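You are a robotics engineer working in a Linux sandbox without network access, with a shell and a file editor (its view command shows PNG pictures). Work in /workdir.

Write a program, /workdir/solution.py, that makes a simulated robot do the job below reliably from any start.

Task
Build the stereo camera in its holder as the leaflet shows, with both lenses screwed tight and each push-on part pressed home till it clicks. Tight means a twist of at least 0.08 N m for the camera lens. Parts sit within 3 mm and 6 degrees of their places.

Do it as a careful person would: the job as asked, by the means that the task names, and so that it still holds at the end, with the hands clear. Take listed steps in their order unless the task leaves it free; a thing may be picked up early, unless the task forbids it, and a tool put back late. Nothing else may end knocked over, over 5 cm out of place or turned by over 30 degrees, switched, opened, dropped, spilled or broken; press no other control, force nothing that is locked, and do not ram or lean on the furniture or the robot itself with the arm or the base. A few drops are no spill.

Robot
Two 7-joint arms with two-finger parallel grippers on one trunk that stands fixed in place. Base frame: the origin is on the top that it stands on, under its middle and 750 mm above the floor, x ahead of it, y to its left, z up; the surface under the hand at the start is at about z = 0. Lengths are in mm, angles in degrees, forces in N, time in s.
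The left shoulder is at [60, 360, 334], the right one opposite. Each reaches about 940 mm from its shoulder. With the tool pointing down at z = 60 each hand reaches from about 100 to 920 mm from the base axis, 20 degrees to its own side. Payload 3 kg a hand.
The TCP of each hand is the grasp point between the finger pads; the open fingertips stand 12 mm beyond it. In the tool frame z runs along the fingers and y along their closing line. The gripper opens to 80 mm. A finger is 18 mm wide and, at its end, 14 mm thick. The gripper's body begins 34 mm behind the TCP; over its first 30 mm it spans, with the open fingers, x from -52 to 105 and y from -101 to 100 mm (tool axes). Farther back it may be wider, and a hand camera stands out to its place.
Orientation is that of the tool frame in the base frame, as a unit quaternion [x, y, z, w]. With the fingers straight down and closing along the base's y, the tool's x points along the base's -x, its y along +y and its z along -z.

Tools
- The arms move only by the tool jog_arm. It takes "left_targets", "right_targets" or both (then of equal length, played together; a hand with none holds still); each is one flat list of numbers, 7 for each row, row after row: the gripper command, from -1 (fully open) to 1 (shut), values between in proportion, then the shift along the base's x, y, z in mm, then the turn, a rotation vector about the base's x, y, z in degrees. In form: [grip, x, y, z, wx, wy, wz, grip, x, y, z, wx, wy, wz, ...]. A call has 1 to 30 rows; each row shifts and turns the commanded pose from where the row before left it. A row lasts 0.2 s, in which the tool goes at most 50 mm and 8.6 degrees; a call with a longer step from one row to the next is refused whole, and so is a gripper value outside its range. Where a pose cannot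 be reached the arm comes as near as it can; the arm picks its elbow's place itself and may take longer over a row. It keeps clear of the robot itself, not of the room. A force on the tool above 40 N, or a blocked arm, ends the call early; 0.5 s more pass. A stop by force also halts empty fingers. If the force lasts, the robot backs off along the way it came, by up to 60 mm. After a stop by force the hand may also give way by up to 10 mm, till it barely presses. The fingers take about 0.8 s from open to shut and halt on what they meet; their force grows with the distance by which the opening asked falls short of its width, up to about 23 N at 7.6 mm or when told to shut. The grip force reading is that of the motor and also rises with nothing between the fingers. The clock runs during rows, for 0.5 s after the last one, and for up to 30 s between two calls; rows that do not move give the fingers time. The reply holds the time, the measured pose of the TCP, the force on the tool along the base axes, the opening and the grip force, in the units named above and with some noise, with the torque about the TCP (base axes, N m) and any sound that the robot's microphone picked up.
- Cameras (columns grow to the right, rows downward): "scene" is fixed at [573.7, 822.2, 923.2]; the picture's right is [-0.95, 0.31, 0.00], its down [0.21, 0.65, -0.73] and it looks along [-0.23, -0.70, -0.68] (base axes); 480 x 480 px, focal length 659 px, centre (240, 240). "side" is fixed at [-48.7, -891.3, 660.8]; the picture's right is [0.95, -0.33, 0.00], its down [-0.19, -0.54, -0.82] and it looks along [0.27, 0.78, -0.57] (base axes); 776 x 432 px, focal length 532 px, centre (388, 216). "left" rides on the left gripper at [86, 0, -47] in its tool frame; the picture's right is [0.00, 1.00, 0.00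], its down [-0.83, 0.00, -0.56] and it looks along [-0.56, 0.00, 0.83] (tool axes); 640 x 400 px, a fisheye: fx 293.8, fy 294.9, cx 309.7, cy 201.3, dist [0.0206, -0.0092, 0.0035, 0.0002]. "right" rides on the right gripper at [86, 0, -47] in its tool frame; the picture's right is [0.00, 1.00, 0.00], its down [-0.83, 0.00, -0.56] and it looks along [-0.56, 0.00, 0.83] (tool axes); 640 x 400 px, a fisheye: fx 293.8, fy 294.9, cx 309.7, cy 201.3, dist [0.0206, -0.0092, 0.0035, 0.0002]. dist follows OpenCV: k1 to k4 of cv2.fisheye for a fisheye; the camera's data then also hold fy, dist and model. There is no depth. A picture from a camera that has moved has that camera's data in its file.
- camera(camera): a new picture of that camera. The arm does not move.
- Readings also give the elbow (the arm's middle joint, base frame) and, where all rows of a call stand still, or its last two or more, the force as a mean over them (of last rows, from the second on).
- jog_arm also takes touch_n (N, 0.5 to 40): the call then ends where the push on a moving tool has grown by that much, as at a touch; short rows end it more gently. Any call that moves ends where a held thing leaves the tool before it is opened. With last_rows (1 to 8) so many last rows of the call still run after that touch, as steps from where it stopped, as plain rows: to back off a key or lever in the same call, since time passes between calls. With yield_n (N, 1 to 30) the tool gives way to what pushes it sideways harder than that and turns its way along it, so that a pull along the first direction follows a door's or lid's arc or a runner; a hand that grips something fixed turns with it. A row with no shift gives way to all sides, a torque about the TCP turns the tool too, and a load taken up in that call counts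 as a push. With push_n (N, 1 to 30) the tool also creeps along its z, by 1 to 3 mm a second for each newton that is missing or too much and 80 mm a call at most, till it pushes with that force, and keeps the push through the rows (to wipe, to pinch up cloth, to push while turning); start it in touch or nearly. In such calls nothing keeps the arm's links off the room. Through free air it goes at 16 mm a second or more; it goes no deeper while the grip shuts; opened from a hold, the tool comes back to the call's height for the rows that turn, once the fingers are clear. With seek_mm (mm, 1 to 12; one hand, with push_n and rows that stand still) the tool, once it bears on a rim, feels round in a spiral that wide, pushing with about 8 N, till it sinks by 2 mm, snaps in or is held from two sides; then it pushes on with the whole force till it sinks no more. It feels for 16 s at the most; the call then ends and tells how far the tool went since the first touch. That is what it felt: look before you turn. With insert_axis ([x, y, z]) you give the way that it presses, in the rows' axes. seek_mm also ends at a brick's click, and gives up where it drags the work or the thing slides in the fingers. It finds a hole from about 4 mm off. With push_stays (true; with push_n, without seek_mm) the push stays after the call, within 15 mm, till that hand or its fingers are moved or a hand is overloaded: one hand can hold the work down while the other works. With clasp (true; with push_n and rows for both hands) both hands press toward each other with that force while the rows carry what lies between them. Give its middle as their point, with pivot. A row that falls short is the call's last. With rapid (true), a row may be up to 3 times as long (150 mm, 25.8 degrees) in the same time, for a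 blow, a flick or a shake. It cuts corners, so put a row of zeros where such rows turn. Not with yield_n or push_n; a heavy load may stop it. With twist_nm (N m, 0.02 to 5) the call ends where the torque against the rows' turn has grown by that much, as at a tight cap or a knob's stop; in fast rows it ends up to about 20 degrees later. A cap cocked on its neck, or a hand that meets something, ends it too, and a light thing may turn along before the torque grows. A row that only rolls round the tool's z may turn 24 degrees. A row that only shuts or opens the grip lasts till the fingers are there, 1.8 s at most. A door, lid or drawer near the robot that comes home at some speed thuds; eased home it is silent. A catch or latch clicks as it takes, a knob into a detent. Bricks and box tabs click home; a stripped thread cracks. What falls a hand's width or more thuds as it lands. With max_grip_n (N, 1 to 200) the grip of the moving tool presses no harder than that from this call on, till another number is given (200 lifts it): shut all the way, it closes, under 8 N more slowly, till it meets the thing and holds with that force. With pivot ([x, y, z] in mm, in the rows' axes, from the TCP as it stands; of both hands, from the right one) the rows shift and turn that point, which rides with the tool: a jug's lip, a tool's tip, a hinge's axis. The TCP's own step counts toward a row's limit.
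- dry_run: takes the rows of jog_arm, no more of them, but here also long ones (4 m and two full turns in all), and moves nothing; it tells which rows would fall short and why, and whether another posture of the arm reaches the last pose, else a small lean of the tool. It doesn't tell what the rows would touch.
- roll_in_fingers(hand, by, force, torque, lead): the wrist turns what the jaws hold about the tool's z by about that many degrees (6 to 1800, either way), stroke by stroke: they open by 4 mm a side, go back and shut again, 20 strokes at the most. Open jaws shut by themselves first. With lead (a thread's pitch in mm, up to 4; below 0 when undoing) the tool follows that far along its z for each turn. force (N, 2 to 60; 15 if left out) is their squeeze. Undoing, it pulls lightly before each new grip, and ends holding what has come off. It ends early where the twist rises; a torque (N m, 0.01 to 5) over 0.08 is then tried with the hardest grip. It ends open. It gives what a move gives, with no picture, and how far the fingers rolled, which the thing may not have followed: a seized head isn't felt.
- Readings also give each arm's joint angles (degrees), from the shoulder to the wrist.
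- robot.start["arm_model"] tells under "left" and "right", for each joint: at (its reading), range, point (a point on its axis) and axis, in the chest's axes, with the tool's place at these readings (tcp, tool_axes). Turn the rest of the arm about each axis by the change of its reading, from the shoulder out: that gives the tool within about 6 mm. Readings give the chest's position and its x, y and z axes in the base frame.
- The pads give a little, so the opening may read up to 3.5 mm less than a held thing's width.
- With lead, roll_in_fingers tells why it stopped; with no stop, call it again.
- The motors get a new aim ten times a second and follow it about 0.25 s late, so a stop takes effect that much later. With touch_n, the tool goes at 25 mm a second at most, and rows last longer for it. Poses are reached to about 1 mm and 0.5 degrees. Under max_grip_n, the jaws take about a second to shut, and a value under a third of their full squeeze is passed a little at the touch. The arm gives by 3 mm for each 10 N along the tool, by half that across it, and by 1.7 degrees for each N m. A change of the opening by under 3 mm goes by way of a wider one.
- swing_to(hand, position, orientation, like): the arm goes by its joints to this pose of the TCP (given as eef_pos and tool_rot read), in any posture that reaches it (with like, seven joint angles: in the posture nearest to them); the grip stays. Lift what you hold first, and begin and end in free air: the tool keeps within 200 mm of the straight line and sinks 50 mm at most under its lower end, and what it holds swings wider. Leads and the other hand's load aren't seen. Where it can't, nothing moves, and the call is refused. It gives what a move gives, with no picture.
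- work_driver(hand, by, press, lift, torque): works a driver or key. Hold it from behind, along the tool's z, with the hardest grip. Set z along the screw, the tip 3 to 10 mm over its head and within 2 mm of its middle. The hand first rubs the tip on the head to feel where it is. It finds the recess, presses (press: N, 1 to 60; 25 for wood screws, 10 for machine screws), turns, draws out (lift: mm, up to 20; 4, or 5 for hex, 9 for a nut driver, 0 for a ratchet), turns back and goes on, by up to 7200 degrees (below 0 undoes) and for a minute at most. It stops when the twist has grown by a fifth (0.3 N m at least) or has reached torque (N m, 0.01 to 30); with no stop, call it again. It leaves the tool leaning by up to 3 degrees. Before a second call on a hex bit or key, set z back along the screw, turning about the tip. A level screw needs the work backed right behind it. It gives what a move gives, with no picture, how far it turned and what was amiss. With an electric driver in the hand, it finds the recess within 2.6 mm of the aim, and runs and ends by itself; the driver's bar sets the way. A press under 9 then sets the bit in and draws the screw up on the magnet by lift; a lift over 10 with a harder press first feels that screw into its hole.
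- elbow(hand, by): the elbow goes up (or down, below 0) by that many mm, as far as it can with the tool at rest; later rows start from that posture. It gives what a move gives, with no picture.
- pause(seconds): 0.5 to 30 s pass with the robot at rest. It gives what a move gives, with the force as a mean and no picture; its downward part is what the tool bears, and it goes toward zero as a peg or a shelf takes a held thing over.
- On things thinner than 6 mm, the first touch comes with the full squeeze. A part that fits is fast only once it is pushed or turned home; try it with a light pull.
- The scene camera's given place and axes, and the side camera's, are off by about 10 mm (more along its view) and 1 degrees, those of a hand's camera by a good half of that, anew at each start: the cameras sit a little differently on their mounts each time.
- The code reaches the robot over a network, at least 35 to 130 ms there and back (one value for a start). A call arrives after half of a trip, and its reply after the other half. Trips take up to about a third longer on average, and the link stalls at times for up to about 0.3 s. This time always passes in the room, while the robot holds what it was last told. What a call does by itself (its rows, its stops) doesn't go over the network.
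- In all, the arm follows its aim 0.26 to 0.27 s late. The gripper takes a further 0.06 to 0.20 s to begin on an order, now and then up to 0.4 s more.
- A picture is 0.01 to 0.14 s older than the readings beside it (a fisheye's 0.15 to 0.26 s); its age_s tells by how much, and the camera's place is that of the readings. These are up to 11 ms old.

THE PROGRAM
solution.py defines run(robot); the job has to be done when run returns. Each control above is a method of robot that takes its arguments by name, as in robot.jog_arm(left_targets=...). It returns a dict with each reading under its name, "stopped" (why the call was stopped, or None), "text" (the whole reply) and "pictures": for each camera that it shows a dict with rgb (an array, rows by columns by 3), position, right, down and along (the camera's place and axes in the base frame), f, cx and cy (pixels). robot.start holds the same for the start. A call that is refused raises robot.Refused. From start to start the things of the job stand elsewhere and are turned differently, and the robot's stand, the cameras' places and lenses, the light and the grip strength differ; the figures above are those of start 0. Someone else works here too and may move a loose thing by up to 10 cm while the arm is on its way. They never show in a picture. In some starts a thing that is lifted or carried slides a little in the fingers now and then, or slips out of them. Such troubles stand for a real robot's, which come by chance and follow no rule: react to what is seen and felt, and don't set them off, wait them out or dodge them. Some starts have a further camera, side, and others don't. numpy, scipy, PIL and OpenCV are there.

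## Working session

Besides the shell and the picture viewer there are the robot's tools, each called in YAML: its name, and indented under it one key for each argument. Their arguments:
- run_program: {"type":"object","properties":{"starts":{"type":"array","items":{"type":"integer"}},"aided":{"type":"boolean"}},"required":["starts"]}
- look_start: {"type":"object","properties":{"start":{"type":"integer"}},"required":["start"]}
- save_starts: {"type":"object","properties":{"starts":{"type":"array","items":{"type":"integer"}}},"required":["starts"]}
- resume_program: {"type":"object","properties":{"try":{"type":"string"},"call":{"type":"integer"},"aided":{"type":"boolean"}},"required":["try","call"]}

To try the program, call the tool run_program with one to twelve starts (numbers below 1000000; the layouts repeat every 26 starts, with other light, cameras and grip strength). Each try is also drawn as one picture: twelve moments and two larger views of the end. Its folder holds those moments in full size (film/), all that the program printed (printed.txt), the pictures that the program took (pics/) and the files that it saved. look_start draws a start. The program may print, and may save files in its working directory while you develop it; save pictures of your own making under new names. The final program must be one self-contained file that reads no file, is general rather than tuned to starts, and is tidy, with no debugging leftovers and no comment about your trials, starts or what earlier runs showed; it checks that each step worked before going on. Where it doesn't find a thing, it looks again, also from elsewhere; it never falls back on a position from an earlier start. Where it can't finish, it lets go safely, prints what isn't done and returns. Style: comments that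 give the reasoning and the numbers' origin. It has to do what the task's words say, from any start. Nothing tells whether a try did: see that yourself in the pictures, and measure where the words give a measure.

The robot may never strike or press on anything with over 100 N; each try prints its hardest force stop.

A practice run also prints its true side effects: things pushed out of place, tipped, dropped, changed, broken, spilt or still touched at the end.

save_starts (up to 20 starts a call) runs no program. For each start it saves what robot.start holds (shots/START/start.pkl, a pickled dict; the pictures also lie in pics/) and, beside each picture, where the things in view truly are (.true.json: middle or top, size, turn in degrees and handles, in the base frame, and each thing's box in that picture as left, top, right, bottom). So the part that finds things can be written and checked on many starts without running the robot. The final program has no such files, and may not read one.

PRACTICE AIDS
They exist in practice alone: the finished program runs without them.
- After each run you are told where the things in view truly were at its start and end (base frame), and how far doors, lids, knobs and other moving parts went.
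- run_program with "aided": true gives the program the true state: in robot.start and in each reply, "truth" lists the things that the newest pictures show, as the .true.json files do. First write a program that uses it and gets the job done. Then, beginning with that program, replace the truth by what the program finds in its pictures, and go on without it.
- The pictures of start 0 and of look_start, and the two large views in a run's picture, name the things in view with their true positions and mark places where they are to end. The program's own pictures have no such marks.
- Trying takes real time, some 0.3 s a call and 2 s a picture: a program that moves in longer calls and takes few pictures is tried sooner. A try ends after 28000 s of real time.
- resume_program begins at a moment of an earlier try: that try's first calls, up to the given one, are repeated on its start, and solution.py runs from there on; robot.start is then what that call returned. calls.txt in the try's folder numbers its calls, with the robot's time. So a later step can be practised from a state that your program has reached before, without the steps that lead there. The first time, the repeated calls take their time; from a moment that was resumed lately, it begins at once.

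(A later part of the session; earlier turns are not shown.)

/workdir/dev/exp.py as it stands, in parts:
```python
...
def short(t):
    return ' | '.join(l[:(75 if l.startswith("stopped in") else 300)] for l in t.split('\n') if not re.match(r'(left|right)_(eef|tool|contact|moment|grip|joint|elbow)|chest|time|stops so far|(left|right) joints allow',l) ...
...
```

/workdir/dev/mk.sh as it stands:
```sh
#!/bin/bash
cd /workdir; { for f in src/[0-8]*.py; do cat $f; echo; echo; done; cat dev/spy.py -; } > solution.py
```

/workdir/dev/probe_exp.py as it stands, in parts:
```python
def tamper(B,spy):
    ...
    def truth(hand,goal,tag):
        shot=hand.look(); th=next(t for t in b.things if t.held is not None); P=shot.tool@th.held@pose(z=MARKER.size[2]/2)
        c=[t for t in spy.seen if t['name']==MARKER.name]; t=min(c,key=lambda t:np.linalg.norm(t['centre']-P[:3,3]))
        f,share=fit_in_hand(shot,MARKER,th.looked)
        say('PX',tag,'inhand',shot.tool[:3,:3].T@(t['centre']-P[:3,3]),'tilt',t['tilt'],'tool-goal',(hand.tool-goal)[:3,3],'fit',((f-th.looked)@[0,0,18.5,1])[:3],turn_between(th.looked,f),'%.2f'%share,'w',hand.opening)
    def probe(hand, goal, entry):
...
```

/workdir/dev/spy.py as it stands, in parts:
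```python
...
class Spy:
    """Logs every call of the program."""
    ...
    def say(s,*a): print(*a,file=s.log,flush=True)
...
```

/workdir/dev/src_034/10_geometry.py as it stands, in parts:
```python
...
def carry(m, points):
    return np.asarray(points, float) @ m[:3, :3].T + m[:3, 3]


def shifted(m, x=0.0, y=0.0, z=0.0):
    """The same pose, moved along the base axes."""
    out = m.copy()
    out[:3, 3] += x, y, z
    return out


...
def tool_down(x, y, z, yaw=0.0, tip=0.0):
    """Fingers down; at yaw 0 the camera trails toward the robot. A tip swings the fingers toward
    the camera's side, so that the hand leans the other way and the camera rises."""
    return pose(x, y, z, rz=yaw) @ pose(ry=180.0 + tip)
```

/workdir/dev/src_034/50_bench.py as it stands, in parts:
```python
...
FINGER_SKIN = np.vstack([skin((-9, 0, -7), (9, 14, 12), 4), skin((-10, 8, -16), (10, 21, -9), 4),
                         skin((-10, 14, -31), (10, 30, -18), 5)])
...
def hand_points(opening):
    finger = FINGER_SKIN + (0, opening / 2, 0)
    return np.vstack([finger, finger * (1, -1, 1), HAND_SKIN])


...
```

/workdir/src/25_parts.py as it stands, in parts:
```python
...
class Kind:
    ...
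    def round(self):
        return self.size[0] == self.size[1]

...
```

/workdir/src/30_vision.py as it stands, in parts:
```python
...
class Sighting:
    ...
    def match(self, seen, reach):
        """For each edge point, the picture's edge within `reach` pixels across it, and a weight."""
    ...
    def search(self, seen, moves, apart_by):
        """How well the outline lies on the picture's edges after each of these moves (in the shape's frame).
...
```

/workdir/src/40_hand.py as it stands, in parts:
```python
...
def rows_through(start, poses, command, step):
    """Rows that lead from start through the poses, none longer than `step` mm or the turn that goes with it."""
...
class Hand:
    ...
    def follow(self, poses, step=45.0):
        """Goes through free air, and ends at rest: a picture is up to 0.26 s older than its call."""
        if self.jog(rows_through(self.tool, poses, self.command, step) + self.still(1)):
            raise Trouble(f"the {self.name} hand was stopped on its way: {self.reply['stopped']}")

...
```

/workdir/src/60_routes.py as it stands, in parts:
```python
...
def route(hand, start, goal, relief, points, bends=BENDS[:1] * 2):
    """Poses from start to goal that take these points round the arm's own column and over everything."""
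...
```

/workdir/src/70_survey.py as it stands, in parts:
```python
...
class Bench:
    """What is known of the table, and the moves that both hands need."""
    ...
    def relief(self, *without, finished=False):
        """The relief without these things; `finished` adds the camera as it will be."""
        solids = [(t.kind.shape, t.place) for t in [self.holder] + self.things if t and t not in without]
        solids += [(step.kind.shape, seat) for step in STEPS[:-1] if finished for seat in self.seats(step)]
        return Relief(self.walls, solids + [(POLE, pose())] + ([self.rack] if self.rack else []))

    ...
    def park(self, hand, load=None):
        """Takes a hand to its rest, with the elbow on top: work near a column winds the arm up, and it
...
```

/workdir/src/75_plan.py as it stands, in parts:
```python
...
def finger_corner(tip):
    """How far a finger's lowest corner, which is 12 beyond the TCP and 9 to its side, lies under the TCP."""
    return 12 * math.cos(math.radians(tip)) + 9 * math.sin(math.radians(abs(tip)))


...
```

```bash
cd /workdir; for s in 238 244; do grep -h "PX\|PROBE\|PLAN\|SEATED\|TROUB\|FOUND" runs/036_start$s/spy.txt | sed 's/   # //; s/  */ /g; s/inhand//; s/tool-goal/tg/; s/w [0-9.]*$//' | awk '/PX at/{printf "%s | ", $0; next} {print}' | python -c "
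import sys,re
for l in sys.stdin: print(re.sub(r'-?\d+\.\d+',lambda m:'%.1f'%float(m[0]),l.rstrip()).replace('PX ','').replace('[ ','[').replace(' ]',']')[:190])"; done | head -120
```

```text
PLAN camera cover [340.4 -128.7] l y-14 t-15 s0 h36 o16 c0.3 > l y-15 t-15 s0 h36 o10 c0.6 [200.2 -159.9]
SEATED camera cover gap 0.0 [0.8 -0.1 0.1 0.3 0.2 -0.1] share 0.9
PLAN tracking marker [324. -463.9] l y-2 t-30 s0 h29 o16 c4.3 > l y-40 t-30 s0 h29 o10 c1.4 [183.2 -280.9]
at 3.6 0.0  [0.8 0.1 -0.8] tilt 0 tg [3.5 -0.1 13.2] fit [0.0 0.0 -0.1] [0. 0.0 0.] 0.9  | down [3.6 -1.2 10.] [0.6 -0.1 1.]
at 1.1 3.4  [1.4 -0. -0.9] tilt 0 tg [1.2 3.4 13.4] fit [0.1 0.0 -0.1] [0. 0.0 0.] 0.9  | down [1.0 3.5 10.1] [1.2 0.2 0.5]
at -2.9 2.1  [1.2 -0. -1.1] tilt 0 tg [-2.8 2.4 12.1] fit [0.1 0.0 -0.1] [-0. 0.1 -0.] 0.9  | down [-2.6 2.4 10.3] [0. 0. 0.8]
at -2.9 -2.1  [0.7 0.2 -0.6] tilt 0 tg [-2.6 -1.9 13.3] fit [0.1 0.0 -0.1] [-0. 0.1 0.] 0.9  | down [-2.1 -2.3 9.2] [-0.3 -0.7 0.3]
at 1.1 -3.4  [1.1 -0.1 -1.0] tilt 3 tg [1.4 -3.5 13.2] fit [0.1 0.0 -0.2] [-0. 1.0 0.] 0.9  | down [1.0 -3.5 10.1] [0.5 -0.1 0.9]
at 0.0 0.0  [2.1 0. -1.1] tilt 2 tg [-0.1 -0.1 12.6] fit [0.1 -0. -0.1] [0. 0.8 0.] 0.9  | down [0.2 -0.2 10.1] [-0.4 0.6 0.3]
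at 1.2 0.0  [0.8 -0.5 -1.2] tilt 3 tg [0.9 0.4 12.9] fit [0.2 0.0 -0.2] [0. 0.9 -0.] 0.9  | down [0.8 0.4 10.1] [-0.2 0.2 0.8]
at 0.6 1.0  [1.2 -0.2 -1.4] tilt 3 tg [0.3 1.2 12.9] fit [0.2 0.0 -0.2] [0. 1.0 0.] 0.9  | down [1.0 1.6 10.1] [0.5 0.8 0.6]
at -0.6 1.0  [1.4 -0.0 -1.3] tilt 3 tg [-0.9 1.2 13.1] fit [0.2 0.0 -0.2] [0. 1.0 -0.] 0.9  | down [-0.5 0.4 10.] [-0.2 0.4 0.5]
at -1.2 0.0  [1.5 0.2 -0.4] tilt 2 tg [-0.9 -0.3 12.9] fit [0.1 -0. -0.2] [0. 0.8 0.] 0.9  | down [-0.9 -0.6 4.6] [-1.1 -2.2 0.7]
PROBE in at -1.2 1.5e-16
SEATED tracking marker gap 0.2 [0.1 0.3 -0.4 -0.7 -1.0 -0.] share 1.0
PLAN tracking marker [314.5 -571.3] r y-50 t40 s0 h29 o16 c2.1 > r y3 t40 s0 h29 o10 c2.9 [217.2 -280.9]
at 3.6 0.0  [0.5 -0.0 -0.4] tilt 0 tg [3.7 0.5 12.9] fit [0.2 0.0 -0.1] [0. -0.3 0.] 1.0  | down [3.5 0.3 10.1] [1.2 0.2 0.4]
at 1.1 3.4  [0.4 0.2 0.5] tilt 0 tg [1.2 3.6 13.6] fit [0.1 -0. -0.1] [0. -0.3 -0.] 0.9  | down [1.6 3.6 10.1] [0.1 0.6 0.7]
at -2.9 2.1  [0.7 -0.4 -0.0] tilt 0 tg [-3.2 2.1 13.] fit [0.2 0.0 -0.2] [-0. -0.4 -0.] 0.9  | down [-2.9 2.3 9.9] [0.5 -1. 0.5]
at -2.9 -2.1  [0.2 0.4 0.7] tilt 0 tg [-2.8 -2.6 13.9] fit [0.2 0.0 -0.1] [0. -0.4 -0.] 0.9  | down [-3.4 -2.0 10.] [0. 1.2 0.6]
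at 1.1 -3.4  [0.4 -0.1 0.6] tilt 0 tg [1.1 -3.1 12.7] fit [0.2 0.0 -0.2] [-0. -0.3 0.] 0.9  | down [1.5 -3.4 9.9] [0.5 0.6 0.6]
at 0.0 0.0  [0.7 -0.1 0.8] tilt 1 tg [0.4 0.1 13.7] fit [0.4 0.1 -0.1] [-0. 0.6 -0.] 0.9  | down [0.2 0.1 5.] [-0.3 -0.3 0.9]
PROBE in at 0.0 0.0
SEATED tracking marker gap 0.1 [0.1 0.2 0.4 -0.9 0.0 -0.] share 1.0
PLAN tracking marker [320.7 -499.8] r y-46 t15 s0 h29 o16 c0.6 > r y-3 t15 s0 h29 o10 c0.3 [217.2 -38.9]
at 3.6 0.0  [1.5 -0.1 -0.0] tilt 0 tg [3.1 -0.1 13.1] fit [0.0 0.0 -0.2] [0. -1.2 0.] 1.0  | down [3.8 0.7 10.] [0. 0. 1.1]
at 1.1 3.4  [0.4 0.2 -0.0] tilt 1 tg [0.8 2.8 13.4] fit [0.1 0.1 -0.3] [0. -1.1 -0.] 1.0  | down [0.4 3.2 10.1] [-0.6 0.2 -0.7]
at -2.9 2.1  [-0.1 -0.2 0.4] tilt 0 tg [-2.7 1.8 12.9] fit [0.2 0.1 -0.3] [0. -1.3 -0.] 1.0  | down [-2.3 1.9 10.2] [0.4 -0.9 1.2]
at -2.9 -2.1  [1.3 -0.2 -0.1] tilt 2 tg [-3.1 -2.3 13.1] fit [0.6 0.1 -0.3] [0. 0.4 0.] 0.9  | down [-4.3 -2.7 9.9] [-1. -0.3 1.4]
at 1.1 -3.4  [1.4 -0.2 0.8] tilt 2 tg [1.0 -3.9 12.9] fit [0.6 0.0 -0.3] [0. 0.6 -0.] 0.9  | down [0.3 -3.0 9.9] [0.2 0. 2.6]
at 0.0 0.0  [1.4 0.3 0.7] tilt 4 tg [-0.6 -0.3 12.8] fit [1.0 0.1 -0.3] [-0. 2.3 -0.] 0.9  | down [0.6 -1.1 9.9] [0.5 -0.6 0.5]
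at 1.2 0.0  [1.2 -0.1 0.0] tilt 5 tg [0.9 -0.3 13.2] fit [1.0 0.0 -0.3] [0. 2.5 0.] 1.0  | down [1.2 -0.2 9.8] [0.6 -0.7 2.2]
at 0.6 1.0  [1.8 0.1 0.9] tilt 5 tg [0.5 1.3 12.9] fit [1.2 0.1 -0.4] [0. 3.0 -0.] 0.9  | down [-0.3 1.4 9.6] [0.1 0.2 0.8]
at -0.6 1.0  [1.6 -0.5 0.4] tilt 6 tg [-0.2 1.2 13.5] fit [1.4 0.0 -0.3] [0. 4.1 0.] 1.0  | down [0.0 0.9 9.7] [-0.1 -0.9 0.1]
at -1.2 0.0  [2.3 -0.3 -0.0] tilt 7 tg [-0.7 -0.3 12.9] fit [1.4 0.0 -0.3] [0. 4.4 -0.] 0.9  | down [-1.7 0.4 10.] [0.4 -0.3 0.9]
at -0.6 -1.0  [1.7 -0.2 -0.1] tilt 7 tg [-1.0 -0.8 13.] fit [1.5 -0.0 -0.4] [0. 4.5 -0.] 0.9  | down [-1.0 -0.6 9.9] [0.9 0.7 0.7]
at 0.6 -1.0  [2.3 -0.1 -0.1] tilt 8 tg [0.4 -1.4 12.8] fit [1.7 -0.0 -0.4] [0. 5.1 0.] 0.9  | down [0.2 -1.2 10.1] [0. 0. -0.3]
at 2.4 0.0  [2.0 -0.3 -0.1] tilt 8 tg [2.1 0.4 12.9] fit [1.9 -0.0 -0.6] [0. 5.1 -0.] 0.9  | down [2.0 0.7 9.6] [-0.6 0.2 2.5]
at 1.9 1.4  [3.0 -0.2 -0.3] tilt 11 tg [1.7 1.1 12.5] fit [2.5 0.0 -0.7] [0. 7.5 -0.] 1.0  | down [2.5 0.9 9.4] [-0.4 -0.3 2.2]
at 0.7 2.3  [2.8 0.2 0.0] tilt 13 tg [0.9 1.9 12.8] fit [2.5 0.0 -0.8] [0. 7.0 -0.] 0.8  | down [0.2 2.4 9.2] [1.2 1.3 1.8]
at -0.7 2.3  [3.6 0.2 0.4] tilt 14 tg [-0.6 2.6 13.] fit [2.2 0.0 -0.8] [0. 5.8 0.] 0.6  | down [-1.1 2.4 9.2] [0.1 -0.4 0.4]
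at -1.9 1.4  [4.0 -0.2 0.0] tilt 16 tg [-1.9 1.1 12.5] fit [0.7 0.1 -0.7] [0. 1.1 0.] 0.6  | down [-1.6 1.2 8.9] [0.1 0. 0.]
at -2.4 0.0  [4.2 -0.0 0.4] tilt 18 tg [-2.5 0.2 12.8] fit [0.6 0.1 -0.8] [-0. 0.8 -0.] 0.6  | down [-2.8 0.3 8.5] [0.1 -0.3 -0.7]
at -1.9 -1.4  [4.8 -0.2 0.2] tilt 20 tg [-2.4 -1.2 12.5] fit [0.7 0.0 -0.9] [0. 0.5 -0.] 0.6  | down [-2.4 -1.4 7.8] [0.3 -0.6 1.1]
at -0.7 -2.3  [5.2 0.1 -0.3] tilt 23 tg [-1.0 -2.1 13.9] fit [0.5 0.1 -0.9] [0. 0.6 -0.] 0.6  | down [-1.1 -2.9 7.4] [0.2 -0.5 0.4]
at 0.7 -2.3  [5.7 -0.5 -0.7] tilt 25 tg [0.6 -2.5 12.4] fit [0.2 0.1 -0.9] [0. 0.5 -0.] 0.6  | down [0.2 -2.3 7.1] [0.5 -1.8 0.6]
at 1.9 -1.4  [5.6 0.1 -0.6] tilt 27 tg [2.1 -1.8 13.5] fit [0.3 0.1 -1.0] [0. 0.4 -0.] 0.5  | down [1.8 -1.6 6.7] [-0.4 -0.8 0.8]
PROBE in at 1.9 -1.4
SEATED tracking marker gap 0.2 [0.0 -0.0 -0.7 0.5 -0.0 0.] share 0.3
TROUBLE the tracking marker doesn't look seated
FOUND tracking marker astray
PLAN tracking marker [209.1 -61.1] l y-52 t-25 s0 h1 o16 c3.9 > l y23 t-25 s0 h1 o10 c3.7 [217.2 -38.9]
at 3.6 0.0  [0.3 0.6 -0.7] tilt 1 tg [3.6 0.2 12.9] fit [0.3 -0.0 -0.2] [-0. 0.1 -0.] 0.9  | down [4.3 -0.2 10.1] [0.8 -0.1 0.7]
at 1.1 3.4  [-0.6 -0.1 -0.4] tilt 1 tg [1.1 3.8 12.8] fit [0.1 -0.0 -0.0] [-0. 0.0 -0.] 0.8  | down [1.2 3.9 10.0] [0.4 -0.1 0.8]
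at -2.9 2.1  [-0.4 -0.1 0.1] tilt 1 tg [-2.6 2.4 12.9] fit [-0.0 -0. 0.1] [0. -0.0 0.] 0.8  | down [-2.6 1.9 10.1] [-0.5 -0.5 0.8]
at -2.9 -2.1  [0.3 -0.1 -0.7] tilt 1 tg [-2.9 -2.3 12.9] fit [-0.0 -0. 0.1] [0. -0.0 0.] 0.9  | down [-3.7 -1.9 10.0] [0.6 0.1 1.1]
at 1.1 -3.4  [-0.3 -0.0 -0.8] tilt 1 tg [0.8 -3.1 12.4] fit [-0.0 0.0 0.1] [0. -0.0 0.] 0.8  | down [0.7 -3.6 10.2] [0.2 0.9 1.2]
at 0.0 0.0  [0.2 0.1 -0.3] tilt 1 tg [0.3 0.3 13.1] fit [0.1 -0.0 -0.0] [-0. 0.0 -0.] 0.7  | down [0.6 -0.1 6.2] [1.2 0.2 -0.4]
PROBE in at 0.0 0.0
SEATED tracking marker gap 0.3 [-0.0 0.0 0.8 -0.5 -0.2 -0.] share 1.0
PLAN tracking marker [317.6 -536.1] r y4 t15 s0 h29 o16 c0.3 > r y110 t15 s0 h29 o10 c1.5 [183.2 -38.9]
at 3.6 0.0  [1.1 0.5 0.4] tilt 1 tg [3.5 0.4 12.6] fit [-0.4 0.1 0.2] [-0. -0.6 -0.] 0.9  | down [3.0 0.4 10.] [-0.5 0.8 0.6]
at 1.1 3.4  [1.5 0.4 -0.2] tilt 1 tg [1.1 3.3 12.9] fit [-0.5 0.1 0.2] [-0. -1.5 0.] 0.9  | down [1.4 3.6 9.8] [0.1 0. 2.1]
at -2.9 2.1  [0.7 0.6 -0.0] tilt 1 tg [-3.0 2.5 13.3] fit [-0.4 0.1 0.1] [-0. -1.4 -0.] 0.9  | down [-2.5 2.0 9.5] [0.7 -0.3 1.2]
at -2.9 -2.1  [1.1 0.1 -0.4] tilt 1 tg [-3.4 -2.0 13.8] fit [-0.4 0.1 0.1] [-0. -1.5 -0.] 0.9  | down [-3.4 -2.0 9.8] [1.1 0.8 -1.1]
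at 1.1 -3.4  [1.3 0.3 0.2] tilt 2 tg [1.2 -3.8 13.4] fit [-0.6 0.1 0.1] [-0. -1.1 -0.] 0.9  | down [1.1 -3.2 9.9] [-0.6 -0.7 1.5]
at 0.0 0.0  [1.2 0.4 -0.6] tilt 3 tg [0.6 0.3 13.6] fit [-0.8 0.1 0.1] [0. -2.3 -0.] 0.9  | down [-0.1 0.5 4.3] [0.8 0.9 -0.3]
PROBE in at 0.0 0.0
SEATED tracking marker gap -0.1 [0.1 0.2 0.1 0.5 0.2 -0.] share 1.0
PLAN camera cover [359.0 250.6] r y28 t0 s0 h36 o16 c0.2 > r y18 t0 s0 h36 o10 c0.1 [249.8 190.1]
SEATED camera cover gap 0.2 [0.1 -0.0 0.6 0.5 -0.2 -0.1] share 0.9
PLAN tracking marker [353.6 -144.7] r y68 t-15 s0 h29 o16 c0.7 > r y44 t-15 s0 h29 o10 c0.5 [233.0 311.1]
at 3.6 0.0  [0.2 -0.4 -0.1] tilt 1 tg [3.1 -0.1 12.4] fit [-1.0 -0.2 0.6] [-0. -0.7 -0.] 0.9  | down [2.8 0.5 10.0] [0.2 0.3 1.1]
at 1.1 3.4  [0.6 0.2 0.4] tilt 1 tg [1.5 3.4 13.0] fit [-0.8 -0.2 0.5] [-0. -0.9 -0.] 0.9  | down [2.4 4.2 10.1] [-0.8 -0.7 0.8]
at -2.9 2.1  [0.0 -0.3 0.2] tilt 1 tg [-2.7 1.7 13.7] fit [-1. -0.1 0.6] [-0. -0.9 -0.] 0.9  | down [-3.8 0.9 10.0] [0.8 0.3 1.5]
at -2.9 -2.1  [0.6 -0.1 -0.0] tilt 1 tg [-3.8 -1.7 12.6] fit [-0.9 -0.2 0.5] [-0. -1.1 0.] 0.9  | down [-2.0 -1.9 10.2] [0.2 -0.2 0.6]
at 1.1 -3.4  [-0.3 0.2 0.3] tilt 1 tg [0.9 -3.3 13.7] fit [-0.9 -0.2 0.6] [-0. -1.0 -0.] 0.9  | down [0.3 -3.7 10.2] [-0.6 -0.2 0.2]
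at 0.0 0.0  [0.7 0.2 0.2] tilt 1 tg [-0.5 -0.5 12.9] fit [-0.8 -0.2 0.6] [-0. -0.9 -0.] 0.9  | down [0.2 -0.1 5.2] [-0.3 -0.1 0.2]
PROBE in at 0.0 0.0
SEATED tracking marker gap 0.2 [-0.3 0.7 0.7 -0.9 -0.5 0.] share 1.0
PLAN tracking marker [352.5 -180.8] r y43 t0 s0 h29 o16 c0.3 > r y-42 t0 s0 h29 o10 c0.6 [267.0 311.1]
at 3.6 0.0  [-0.1 0.5 0.2] tilt 0 tg [3.5 0.3 12.7] fit [-0.1 0.1 0.1] [-0. -0.6 -0.] 0.9  | down [4.0 0.7 10.] [0. -0.2 0.3]
at 1.1 3.4  [-0.6 0.3 -0.7] tilt 0 tg [0.9 3.3 12.8] fit [-0.2 0.1 0.1] [0. -0.5 -0.] 0.9  | down [1.3 3.0 10.3] [-0.1 0.4 0.5]
at -2.9 2.1  [-0.5 -0.8 0.1] tilt 0 tg [-2.5 2.3 13.6] fit [-0.2 0.1 0.1] [-0. -0.5 0.] 0.9  | down [-2.1 3.5 10.2] [-0.6 -0.5 0.4]
at -2.9 -2.1  [-0.7 0.3 -0.6] tilt 0 tg [-3.2 -1.8 12.9] fit [-0.2 0.1 0.1] [-0. -0.5 0.] 0.9  | down [-3.4 -0.9 10.1] [0. 0.5 1.4]
at 1.1 -3.4  [-0.2 -0.3 -0.4] tilt 0 tg [1.0 -3.0 12.1] fit [-0.2 0.1 0.1] [0. -0.5 -0.] 0.9  | down [0.7 -1.5 5.] [-0.4 1.3 -0.1]
PROBE in at 1.1 -3.4
SEATED tracking marker gap 0.1 [0.6 0.4 0.3 -0.8 1.8 -0.] share 0.9
PLAN tracking marker [350.3 -253.1] l y-10 t0 s0 h29 o16 c0.1 > l y-5 t0 s0 h29 o10 c0.0 [266.7 69.1]
at 3.6 0.0  [0.9 0.3 0.4] tilt 0 tg [3.9 0.6 12.9] fit [0.3 0.0 -0.3] [0. -1.0 0.] 0.9  | down [4.7 -0.5 9.9] [-0.5 0.7 2.9]
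at 1.1 3.4  [0.8 0.4 0.1] tilt 1 tg [0.8 3.6 12.6] fit [0.3 0.0 -0.3] [-0. -0.5 -0.] 0.9  | down [1.9 3.2 10.] [0.8 0.2 2.7]
at -2.9 2.1  [1.6 -0.5 -0.3] tilt 4 tg [-3.0 2.4 13.2] fit [1.1 -0. -0.5] [-0. 1.6 -0.] 0.8  | down [-3.0 1.4 10.2] [0.1 0.5 -0.3]
at -2.9 -2.1  [2.0 -0.0 -0.7] tilt 6 tg [-3.3 -2.2 13.8] fit [1.6 -0.1 -0.9] [-0. 2.9 0.] 0.9  | down [-3.4 -1.8 9.8] [0.1 -0.6 2.4]
at 1.1 -3.4  [2.5 -0.5 -0.8] tilt 8 tg [1.4 -3.4 12.7] fit [2.2 -0.0 -1.1] [0. 4.0 0.] 0.9  | down [2.1 -3.8 3.9] [-0.1 0.4 -0.1]
PROBE in at 1.1 -3.4
SEATED tracking marker gap 0.5 [-0.1 0.0 0.3 0.2 -0.5 0.] share 1.0
PLAN tracking marker [351.4 -217.1] l y3 t0 s0 h29 o16 c0.0 > l y44 t0 s0 h29 o10 c0.3 [232.7 69.1]
at 3.6 0.0  [1.1 0.1 0.] tilt 0 tg [3.5 0.1 13.5] fit [0.2 0.0 -0.1] [0. -1.1 0.] 0.9  | down [3.2 0.0 9.4] [-0.8 0.2 -0.2]
at 1.1 3.4  [0.9 0.7 -0.2] tilt 4 tg [0.2 3.6 12.3] fit [1.1 0.5 -0.9] [-0. 1.3 0.] 0.8  | down [1.1 2.9 9.5] [0.7 0.3 1.6]
at -2.9 2.1  [2.0 1.0 -0.5] tilt 6 tg [-2.9 2.1 13.] fit [1.4 0.5 -1.1] [-0. 2.3 0.] 0.5  | down [-4.1 1.3 9.3] [-0.2 -0.5 -0.6]
at -2.9 -2.1  [2.5 0.9 -1.6] tilt 12 tg [-3.3 -3.0 12.9] fit [0.1 0.1 -1.1] [-0. 0.6 0.] 0.4  | down [-3.4 -3.8 8.4] [0.5 -0.6 0.5]
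at 1.1 -3.4  [3.2 1.1 -2.2] tilt 16 tg [0.3 -4.3 12.3] fit [-0.6 0.1 -1.1] [0. -0.1 -0.] 0.4  | down [1.1 -4.8 7.8] [-0.6 -0.4 1.3]
at 0.0 0.0  [3.8 0.9 -2.1] tilt 18 tg [-0.0 -0.3 13.4] fit [3.0 0.4 -2.4] [-0. 3.1 0.] 0.3  | down [-1.5 0.6 7.2] [-0.2 -0.4 0.]
at 1.2 0.0  [4.9 0.4 -2.0] tilt 23 tg [1.2 -0.1 13.5] fit [2.4 0.7 -1.8] [0. 2.9 0.] 0.3  | down [1.4 -0.3 6.6] [-0.3 0.4 1.2]
PROBE in at 1.2 0.0
SEATED tracking marker gap -0.6 [0.1 0.0 0.8 -0.1 0.6 0.] share 0.3
TROUBLE the tracking marker doesn't look seated
FOUND tracking marker astray
PLAN tracking marker [209.6 67.2] r y97 t-25 s0 h1 o16 c6.2 > r y-52 t-25 s0 h1 o10 c5.9 [232.7 69.1]
at 3.6 0.0  [-0.2 -0.7 0.2] tilt 0 tg [3.6 0.7 13.8] fit [0.5 -0.1 -0.2] [0. 0.1 -0.] 0.9  | down [4.0 0.5 10.1] [0.1 -0.4 -0.1]
at 1.1 3.4  [-0.1 0.2 0.5] tilt 0 tg [1.1 3.9 13.8] fit [0.4 -0.0 -0.1] [0. 0.1 -0.] 0.9  | down [1.0 4.7 10.0] [1. 0.4 0.6]
at -2.9 2.1  [0.2 -0.1 0.2] tilt 0 tg [-3.1 2.2 13.4] fit [0.7 -0.0 -0.2] [0. 0.2 -0.] 0.9  | down [-2.6 2. 10.1] [-0.4 -0.8 0.]
at -2.9 -2.1  [0.5 -0.1 -0.0] tilt 0 tg [-3.1 -1.9 13.0] fit [0.5 -0.0 -0.2] [0. 0.1 -0.] 0.9  | down [-2.6 -2.6 10.0] [-0.6 -0.2 0.6]
at 1.1 -3.4  [0.3 -0.3 0.0] tilt 0 tg [0.8 -3.7 13.2] fit [0.5 -0.0 -0.2] [0. 0.1 -0.] 0.9  | down [1.8 -2.8 10.0] [0.5 0.4 1.3]
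at 0.0 0.0  [-0.1 0.0 -0.7] tilt 0 tg [0.1 -0.2 12.2] fit [0.7 -0.0 -0.2] [0. 0.2 -0.] 0.9  | down [-0.5 -0.6 4.5] [1. 0.6 -0.3]
PROBE in at 0.0 0.0
SEATED tracking marker gap 0.2 [-0.1 -0.1 1. 1.7 -1.2 0.] share 0.9
```

```bash
cd /workdir; ls -d runs/*/ | sed 's/_.*//' | uniq -c | tr '\n' ' '; echo; cat runs/*/printed.txt runs/*/spy.txt 2>/dev/null | grep -i "trouble.*no longer where" | sed 's/.*the \(.*\) is no.*/\1/' | sort | uniq -c; python - <<'E'
import glob,re,collections,numpy as np
loc=collections.defaultdict(list); bias=collections.defaultdict(list); seat=collections.defaultdict(list)
for f in sorted(glob.glob('runs/02[4-9]*/spy.txt')+glob.glob('runs/03*/spy.txt')):
    L=[l.strip() for l in open(f) if l.startswith('   #')]; kind=None; last=None
    for l in L:
        m=re.match(r'# PLAN ([a-z ]+) \[',l)
        if m: kind=m[1]; last=None; tip=re.search(r' t(-?\d+)',l)[1]
        m=re.match(r'# locate .*share ([\d.]+)',l)
        if m: last=max(last or 0,float(m[1]))
        m=re.match(r'# bias.*share ([\d.]+)',l)
        if m:
            bias[kind+('' if last else ' astray')].append(float(m[1]))
            if last: loc[kind].append(last)
        m=re.match(r'# SEATED .*share ([\d.]+)',l)
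        if m: seat[kind].append(float(m[1]))
for name,d in (('locate',loc),('in hand',bias),('seated',seat)):
    print(name)
    for k,v in sorted(d.items()): print('  ',k,len(v),np.sort(v)[:7],np.median(v))
E
```

```text
      1 runs/003       1 runs/004       1 runs/005       1 runs/006       1 runs/007       1 runs/008       1 runs/009       1 runs/010       1 runs/011       1 runs/012       1 runs/013       1 runs/014       1 runs/015       1 runs/016       1 runs/017       1 runs/018       1 runs/019       1 runs/020       4 runs/021      12 runs/022       2 runs/023      12 runs/024      12 runs/025       2 runs/026       1 runs/027      12 runs/028      10 runs/029      12 runs/030       2 runs/031       6 runs/032       4 runs/033       6 runs/034      12 runs/035       2 runs/036 
      2 heat sink
      8 image sensor
      5 lens hood
      2 lens mount
      3 processor module
      4 tracking marker
      4 work lampTraceback (most recent call last):
  File "<stdin>", line 12, in <module>
TypeError: unsupported operand type(s) for +: 'NoneType' and 'str'
```

```bash
cd /workdir; grep -il "trouble.*marker is no longer where" runs/*/printed.txt runs/*/spy.txt; python - <<'E'
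import glob,re,collections,numpy as np
loc=collections.defaultdict(list); bias=collections.defaultdict(list); seat=collections.defaultdict(list)
for f in sorted(glob.glob('runs/02[5-9]*/spy.txt')+glob.glob('runs/03*/spy.txt')):
    L=[l.strip() for l in open(f) if l.startswith('   #')]; kind='?'; last=None
    for l in L:
        m=re.match(r'# PLAN ([a-z ]+) ',l)
        if m: kind=' '.join(m[1].split()[:2]); last=None
        m=re.match(r'# locate .*share ([\d.]+)',l)
        if m: last=max(last or 0,float(m[1]))
        m=re.match(r'# bias.*share ([\d.]+)',l)
        if m:
            bias[kind+('' if last else ' astray')].append(float(m[1]))
            if last: loc[kind].append(last)
        m=re.match(r'# SEATED .*share ([\d.]+)',l)
        if m: seat[kind].append(float(m[1]))
for name,d in (('locate',loc),('in hand',bias),('seated',seat)):
    print(name)
    for k,v in sorted(d.items()): print('  ',k,len(v),np.sort(v)[:7],np.median(v))
E
grep -h "SEATED proc" runs/02[5-9]*/spy.txt runs/03*/spy.txt | sed 's/\[[^]]*\]$//' | sort -k12 | awk '{print}' | cut -c28-120 | python -c "
import sys,re,numpy as np
A=np.array([[float(x) for x in re.findall(r'-?\d+\.?\d*',l)] for l in sys.stdin]); print(A.shape, np.abs(A).max(0), A.std(0).round(2), A.mean(0).round(2))"
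```

```text
runs/033_start209/printed.txt
runs/035_start244/printed.txt
runs/033_start209/spy.txt
locate
   ? 63 [0.94 0.94 0.94 0.94 0.95 0.95 0.96] 1.0
   camera cover 29 [0.82 0.89 0.89 0.9  0.9  0.9  0.91] 0.92
   camera lens 41 [0.84 0.84 0.86 0.87 0.87 0.87 0.87] 0.91
   heat sink 37 [0.91 0.91 0.92 0.93 0.93 0.94 0.94] 0.97
   image sensor 61 [0.92 0.93 0.94 0.95 0.96 0.96 0.98] 1.0
   lens hood 44 [0.88 0.91 0.92 0.94 0.96 0.97 0.97] 0.98
   lens mount 51 [0.82 0.88 0.88 0.9  0.91 0.91 0.91] 0.94
   pattern projector 43 [0.61 0.72 0.74 0.75 0.77 0.78 0.79] 0.94
   processor module 47 [0.84 0.86 0.87 0.88 0.88 0.89 0.92] 0.96
   tracking marker 79 [0.76 0.77 0.83 0.84 0.87 0.87 0.88] 0.97
   work lamp 50 [0.76 0.77 0.8  0.87 0.89 0.9  0.94] 0.99
in hand
   ? 63 [0.55 0.65 0.66 0.7  0.7  0.71 0.72] 0.9
   camera cover 29 [0.66 0.69 0.77 0.79 0.8  0.8  0.81] 0.86
   camera lens 41 [0.73 0.74 0.76 0.79 0.8  0.81 0.81] 0.86
   camera lens astray 5 [0.74 0.76 0.82 0.86 0.87] 0.82
   heat sink 37 [0.56 0.72 0.77 0.84 0.85 0.86 0.86] 0.92
   heat sink astray 95 [0.38 0.38 0.45 0.69 0.7  0.7  0.72] 0.9
   image sensor 61 [0.82 0.83 0.83 0.84 0.84 0.84 0.84] 0.91
   image sensor astray 3 [0.75 0.85 0.88] 0.85
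   lens hood 44 [0.83 0.86 0.87 0.87 0.87 0.87 0.87] 0.935
   lens hood astray 2 [0.8  0.96] 0.88
   lens mount 51 [0.05 0.53 0.72 0.74 0.8  0.8  0.83] 0.9
   pattern projector 43 [0.7  0.71 0.74 0.76 0.76 0.77 0.77] 0.91
   pattern projector astray 19 [0.06 0.55 0.57 0.59 0.6  0.6  0.6 ] 0.86
   processor module 47 [0.15 0.67 0.68 0.72 0.74 0.78 0.78] 0.84
   processor module astray 2 [0.27 0.83] 0.55
   tracking marker 79 [0.27 0.48 0.53 0.54 0.56 0.61 0.63] 0.82
   tracking marker astray 6 [0.73 0.88 0.95 0.96 0.98 0.98] 0.955
   work lamp 50 [0.   0.02 0.08 0.08 0.08 0.16 0.23] 0.97
   work lamp astray 2 [0.41 0.88] 0.645
seated
   camera cover 29 [0.79 0.83 0.85 0.85 0.85 0.86 0.87] 0.91
   camera lens 39 [0.76 0.77 0.78 0.78 0.79 0.8  0.8 ] 0.85
   heat sink 32 [0.57 0.84 0.86 0.87 0.88 0.89 0.89] 0.93
   image sensor 52 [0.86 0.88 0.89 0.91 0.91 0.92 0.94] 0.985
   lens hood 42 [0.94 0.95 0.95 0.95 0.96 0.96 0.97] 0.98
   lens mount 46 [0.85 0.85 0.86 0.88 0.9  0.9  0.9 ] 0.95
   pattern projector 36 [0.84 0.84 0.85 0.86 0.87 0.88 0.88] 0.96
   processor module 37 [0.74 0.76 0.81 0.81 0.82 0.84 0.85] 0.92
   tracking marker 81 [0.24 0.28 0.31 0.75 0.87 0.88 0.88] 0.98
   work lamp 45 [0.57 0.79 0.81 0.83 0.86 0.89 0.89] 0.96
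(37, 8) [0.5  0.74 0.73 1.64 3.62 1.4  0.76 0.99] [0.22 0.38 0.25 0.5  1.06 0.46 0.23 0.06] [ 0.08 -0.04  0.14  0.57  0.21  0.15  0.06  0.9 ]
```

```bash
cd /workdir; cat > dev/run_x.py <<'E'
def run(robot):
    global say
    spy=Spy(robot); say=lambda *a: spy.say('   #',*a); b=Bench(spy); L,R=b.hands
    for h in b.hands:
        h.follow([shifted(h.tool,z=380-h.tool[2,3])]); b.park(h)
    b.walls[:]=0; rel=b.relief(); out=open('col.txt','w')
    def ask(h,tool,w):
        way=route(h,h.tool,shifted(tool,z=45),rel,hand_points(w)); way=way[::-2][::-1]+[tool]
        rows=rows_through(h.tool,way,1-w/40,4000.)
        t=robot.dry_run(**{h.name+'_targets':[float(v) for r in rows for v in r]})['text']
        return 'every row' in t,short(t)[:230],len(rows)
    for az in (-90,-45):
        for tip in (-45,-30,-15,0,15,30,45,55):
            for off in (0,-45,45):
                # the fingers point along the tool's heading for a negative tip, against it for a positive one
                yaw=az+180+off+(180 if tip>0 else 0); lo,hi=70,166; why=''
                def tool(r): return tool_down(60+r*math.cos(math.radians(az)),360+r*math.sin(math.radians(az)),2.5+finger_corner(tip),yaw,tip)
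                ok,why,n=ask(R,tool(hi),40)
                if ok:
                    for _ in range(5):
                        m=(lo+hi)/2; ok,t,n=ask(R,tool(m),40)
                        if ok: hi=m
                        else: lo,why=m,t
                    P=carry(tool(hi),hand_points(40)); d=np.hypot(P[:,0]-60,P[:,1]-360); nf=2*len(FINGER_SKIN)
                    print(az,tip,off,'min r %.0f'%hi,'finger %.0f body %.0f at z %.0f'%(d[:nf].min(),d[nf:].min(),P[nf:][d[nf:].argmin(),2]),n,why,file=out,flush=True)
                else: print(az,tip,off,'no',n,why,file=out,flush=True)
E
dev/mk.sh < dev/run_x.py
```

```text
(no output)
```

run_program:
  starts: [237]
  aided: true

```text
start 237: the program ran to its end; ended at 28 s after 203 calls; force stops 0; side effects: none; picture: runs/037_start237/film.png
truly, at the start (base frame, mm): heat sink middle [140.0, 227.0, 7.0], turned -69.0 degrees; image sensor middle [251.0, 126.0, 6.0], turned -114.0 degrees; lens mount middle [365.0, 120.0, 9.0], turned -68.0 degrees; image sensor middle [279.0, 252.0, 6.0], turned -83.0 degrees; lens mount middle [359.0, 219.0, 9.0], turned -118.0 degrees; tracking marker middle [439.0, -335.0, 25.0], turned -90.0 degrees; tracking marker middle [439.0, -371.0, 25.0], turned -90.0 degrees; tracking marker middle [439.0, -407.0, 25.0], turned -90.0 degrees; tracking marker middle [439.0, -443.0, 25.0], turned -90.0 degrees; processor module middle [127.0, 134.0, 10.0], turned -64.0 degrees; pattern projector middle [240.0, 197.0, 17.0], turned -56.0 degrees; camera lens middle [440.0, -220.0, 29.0], turned -90.0 degrees; camera lens middle [440.0, -280.0, 29.0], turned -90.0 degrees; camera cover middle [363.0, -91.0, 22.0], turned -92.0 degrees; lens hood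 middle [346.0, -293.0, 15.0], turned -68.0 degrees; work lamp middle [112.0, -242.0, 9.0], turned -69.0 degrees
truly, at the end (base frame, mm): heat sink middle [140.0, 227.0, 7.0], turned -69.0 degrees; image sensor middle [251.0, 126.0, 6.0], turned -114.0 degrees; lens mount middle [365.0, 120.0, 9.0], turned -68.0 degrees; image sensor middle [279.0, 252.0, 6.0], turned -83.0 degrees; lens mount middle [359.0, 219.0, 9.0], turned -118.0 degrees; tracking marker middle [439.0, -335.0, 25.0], turned -90.0 degrees; tracking marker middle [439.0, -371.0, 25.0], turned -90.0 degrees; tracking marker middle [439.0, -407.0, 25.0], turned -90.0 degrees; tracking marker middle [439.0, -443.0, 25.0], turned -90.0 degrees; processor module middle [127.0, 134.0, 10.0], turned -64.0 degrees; pattern projector middle [240.0, 197.0, 17.0], turned -56.0 degrees; camera lens middle [440.0, -220.0, 29.0], turned -90.0 degrees; camera lens middle [440.0, -280.0, 29.0], turned -90.0 degrees; camera cover middle [363.0, -91.0, 22.0], turned -92.0 degrees; lens hood middle [346.0, -293.0, 15.0], turned -68.0 degrees; work lamp middle [112.0, -242.0, 9.0], turned -69.0 degrees
```

```bash
cd /workdir; head -3 runs/037_start237/col.txt; cut -c1-165 runs/037_start237/col.txt
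```

```text
-90 -45 0 min r 163 finger 149 body 157 at z 87 13 right hand would fall short: row 12, 13 (row 12: the arm would meet the robot's body; short by 95.0 mm and 2.0 degrees; another posture of the arm reaches the last pose)
-90 -45 -45 no 13 right hand would fall short: row 11, 12, 13 (row 11: the arm would meet the other arm; short by 53.0 mm and 2.0 degrees; another posture of the arm reaches the last pose)
-90 -45 45 min r 151 finger 117 body 115 at z 57 13 right hand would fall short: row 12 (row 12: the arm would meet the other arm; short by 13.0 mm and 2.0 degrees; another posture of the arm reaches the last pose)
-90 -45 0 min r 163 finger 149 body 157 at z 87 13 right hand would fall short: row 12, 13 (row 12: the arm would meet the robot's body; short by 95.0 mm and 2.0 deg
-90 -45 -45 no 13 right hand would fall short: row 11, 12, 13 (row 11: the arm would meet the other arm; short by 53.0 mm and 2.0 degrees; another posture of the arm
-90 -45 45 min r 151 finger 117 body 115 at z 57 13 right hand would fall short: row 12 (row 12: the arm would meet the other arm; short by 13.0 mm and 2.0 degrees; 
-90 -30 0 no 13 right hand would fall short: row 12, 13 (row 12: the arm would meet the other arm; short by 249.0 mm and 4.0 degrees; another posture of the arm reac
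-90 -30 -45 no 13 right hand would fall short: row 11, 12, 13 (row 11: the arm would meet the other arm; short by 106.0 mm and 4.0 degrees; another posture of the ar
-90 -30 45 min r 148 finger 115 body 102 at z 57 13 right hand would fall short: row 12, 13 (row 12: the arm would meet the robot's body; short by 6.0 mm and 1.0 deg
-90 -15 0 min r 142 finger 132 body 102 at z 74 13 right hand would fall short: row 12, 13 (row 12: the arm would meet the robot's body; short by 12.0 mm and 1.0 deg
-90 -15 -45 no 13 right hand would fall short: row 12, 13 (row 12: the arm would meet the robot's body; short by 11.0 mm and 1.0 degrees; no clear posture reaches th
-90 -15 45 min r 157 finger 122 body 99 at z 54 13 right hand would fall short: row 13 (row 13: the arm would meet the robot's body; short by 43.0 mm and 0.0 degrees
-90 0 0 no 13 right hand would fall short: row 11, 12, 13 (row 11: the arm would meet the other arm; short by 16.0 mm and 2.0 degrees; another posture of the arm rea
-90 0 -45 no 13 right hand would fall short: row 11, 12, 13 (row 11: the arm would meet the robot's body; short by 28.0 mm and 2.0 degrees; no clear posture reaches 
-90 0 45 no 13 right hand would fall short: row 11, 12, 13 (row 11: the arm would meet the other arm; short by 16.0 mm and 2.0 degrees; no clear posture reaches the 
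-90 15 0 no 13 right hand would fall short: row 12, 13 (row 12: the arm would meet the robot's body; short by 36.0 mm and 9.0 degrees; no clear posture reaches the l
-90 15 -45 no 13 right hand would fall short: row 11, 12, 13 (row 11: the arm would meet the robot's body; short by 34.0 mm and 7.0 degrees; no clear posture reaches
-90 15 45 min r 166 finger 131 body 105 at z 109 13 right hand would fall short: row 13 (row 13: the arm would meet the robot's body; short by 12.0 mm and 0.0 degree
-90 30 0 no 13 right hand would fall short: row 11, 12, 13 (row 11: the arm would meet the other arm; short by 19.0 mm and 5.0 degrees; another posture of the arm re
-90 30 -45 no 13 right hand would fall short: row 11, 12, 13 (row 11: the arm would meet the other arm; short by 89.0 mm and 21.0 degrees; no clear posture reaches t
-90 30 45 min r 148 finger 115 body 98 at z 130 13 right hand would fall short: row 12, 13 (row 12: the arm would meet the robot's body; short by 7.0 mm and 0.0 degr
-90 45 0 no 13 right hand would fall short: row 11, 12, 13 (row 11: the arm would meet the other arm; short by 16.0 mm and 4.0 degrees; no clear posture reaches the 
-90 45 -45 no 13 right hand would fall short: row 10, 11, 12, 13 (row 10: the arm would meet the other arm; short by 5.0 mm and 1.0 degrees; another posture of the a
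-90 45 45 min r 151 finger 117 body 115 at z 57 13 right hand would fall short: row 13 (row 13: the arm would meet the robot's body; short by 46.0 mm and 0.0 degrees
-90 55 0 no 13 right hand would fall short: row 12, 13 (row 12: the arm would meet the other arm; short by 311.0 mm and 14.0 degrees; no clear posture reaches the la
-90 55 -45 no 13 right hand would fall short: row 11, 12, 13 (row 11: the arm would meet the other arm; short by 90.0 mm and 22.0 degrees; another posture of the arm
-90 55 45 min r 151 finger 117 body 122 at z 54 13 right hand would fall short: row 13 (row 13: the arm would meet the robot's body; short by 37.0 mm and 0.0 degrees
-45 -45 0 min r 112 finger 99 body 106 at z 87 14 right hand would fall short: row 13, 14 (row 13: the arm would meet the other arm; short by 6.0 mm and 1.0 degrees;
-45 -45 -45 min r 151 finger 117 body 115 at z 57 13 right hand would fall short: row 13 (row 13: joint 6 at its end (1 is at the shoulder); short by 46.0 mm and 0.0
-45 -45 45 min r 151 finger 117 body 115 at z 57 13 right hand would fall short: row 13 (row 13: the arm would meet the robot's body; short by 25.0 mm and 0.0 degree
-45 -30 0 min r 130 finger 118 body 106 at z 83 14 right hand would fall short: row 14 (row 14: the arm would meet the robot's body; short by 39.0 mm and 0.0 degrees
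-45 -30 -45 min r 151 finger 118 body 105 at z 57 13 right hand would fall short: row 13 (row 13: the arm would meet the robot's body; short by 46.0 mm and 0.0 degre
-45 -30 45 min r 148 finger 115 body 102 at z 57 13 right hand would fall short: row 12, 13 (row 12: the arm would meet the robot's body; short by 5.0 mm and 1.0 deg
-45 -15 0 min r 148 finger 138 body 108 at z 74 13 right hand would fall short: row 13 (row 13: the arm would meet the robot's body; short by 10.0 mm and 0.0 degrees
-45 -15 -45 min r 157 finger 122 body 99 at z 54 13 right hand would fall short: row 12 (row 12: the arm would meet the robot's body; short by 3.0 mm and 0.0 degrees
-45 -15 45 min r 154 finger 119 body 97 at z 54 13 right hand would fall short: row 12, 13 (row 12: the arm would meet the robot's body; short by 3.0 mm and 1.0 degr
-45 0 0 min r 163 finger 155 body 109 at z 96 13 right hand would fall short: row 12 (row 12: the arm would meet the other arm; short by 5.0 mm and 1.0 degrees; anot
-45 0 -45 no 13 right hand would fall short: row 12, 13 (row 12: the arm would meet the robot's body; short by 5.0 mm and 0.0 degrees; no clear posture reaches the l
-45 0 45 no 13 right hand would fall short: row 12, 13 (row 12: the arm would meet the robot's body; short by 7.0 mm and 1.0 degrees; no clear posture reaches the la
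-45 15 0 no 13 right hand would fall short: row 12, 13 (row 12: the arm would meet the robot's body; short by 22.0 mm and 1.0 degrees; no clear posture reaches the l
-45 15 -45 min r 160 finger 125 body 100 at z 109 13 right hand would fall short: row 13 (row 13: the arm would meet the robot's body; short by 42.0 mm and 0.0 degre
-45 15 45 min r 160 finger 125 body 100 at z 109 13 right hand would fall short: row 13 (row 13: the arm would meet the robot's body; short by 44.0 mm and 0.0 degree
-45 30 0 min r 166 finger 154 body 104 at z 130 13 right hand would fall short: row 13 (row 13: the arm would meet the robot's body; short by 31.0 mm and 0.0 degrees
-45 30 -45 min r 151 finger 118 body 101 at z 130 13 right hand would fall short: row 13 (row 13: the arm would meet the robot's body; short by 37.0 mm and 0.0 degre
-45 30 45 min r 151 finger 118 body 101 at z 130 13 right hand would fall short: row 13 (row 13: the arm would meet the robot's body; short by 43.0 mm and 0.0 degree
-45 45 0 min r 139 finger 126 body 107 at z 121 13 right hand would fall short: row 13 (row 13: the arm would meet the robot's body; short by 29.0 mm and 0.0 degrees
-45 45 -45 min r 151 finger 117 body 115 at z 57 13 right hand would fall short: row 13 (row 13: the arm would meet the robot's body; short by 41.0 mm and 0.0 degree
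-45 45 45 min r 151 finger 117 body 115 at z 57 13 right hand would fall short: row 13 (row 13: the arm would meet the robot's body; short by 45.0 mm and 0.0 degrees
-45 55 0 min r 121 finger 108 body 107 at z 124 14 right hand would fall short: row 14 (row 14: the arm would meet the robot's body; short by 25.0 mm and 0.0 degrees
-45 55 -45 min r 151 finger 117 body 122 at z 54 13 right hand would fall short: row 13 (row 13: the arm would meet the robot's body; short by 46.0 mm and 0.0 degree
-45 55 45 min r 151 finger 117 body 122 at z 54 13 right hand would fall short: row 13 (row 13: the arm would meet the robot's body; short by 46.0 mm and 0.0 degrees
```

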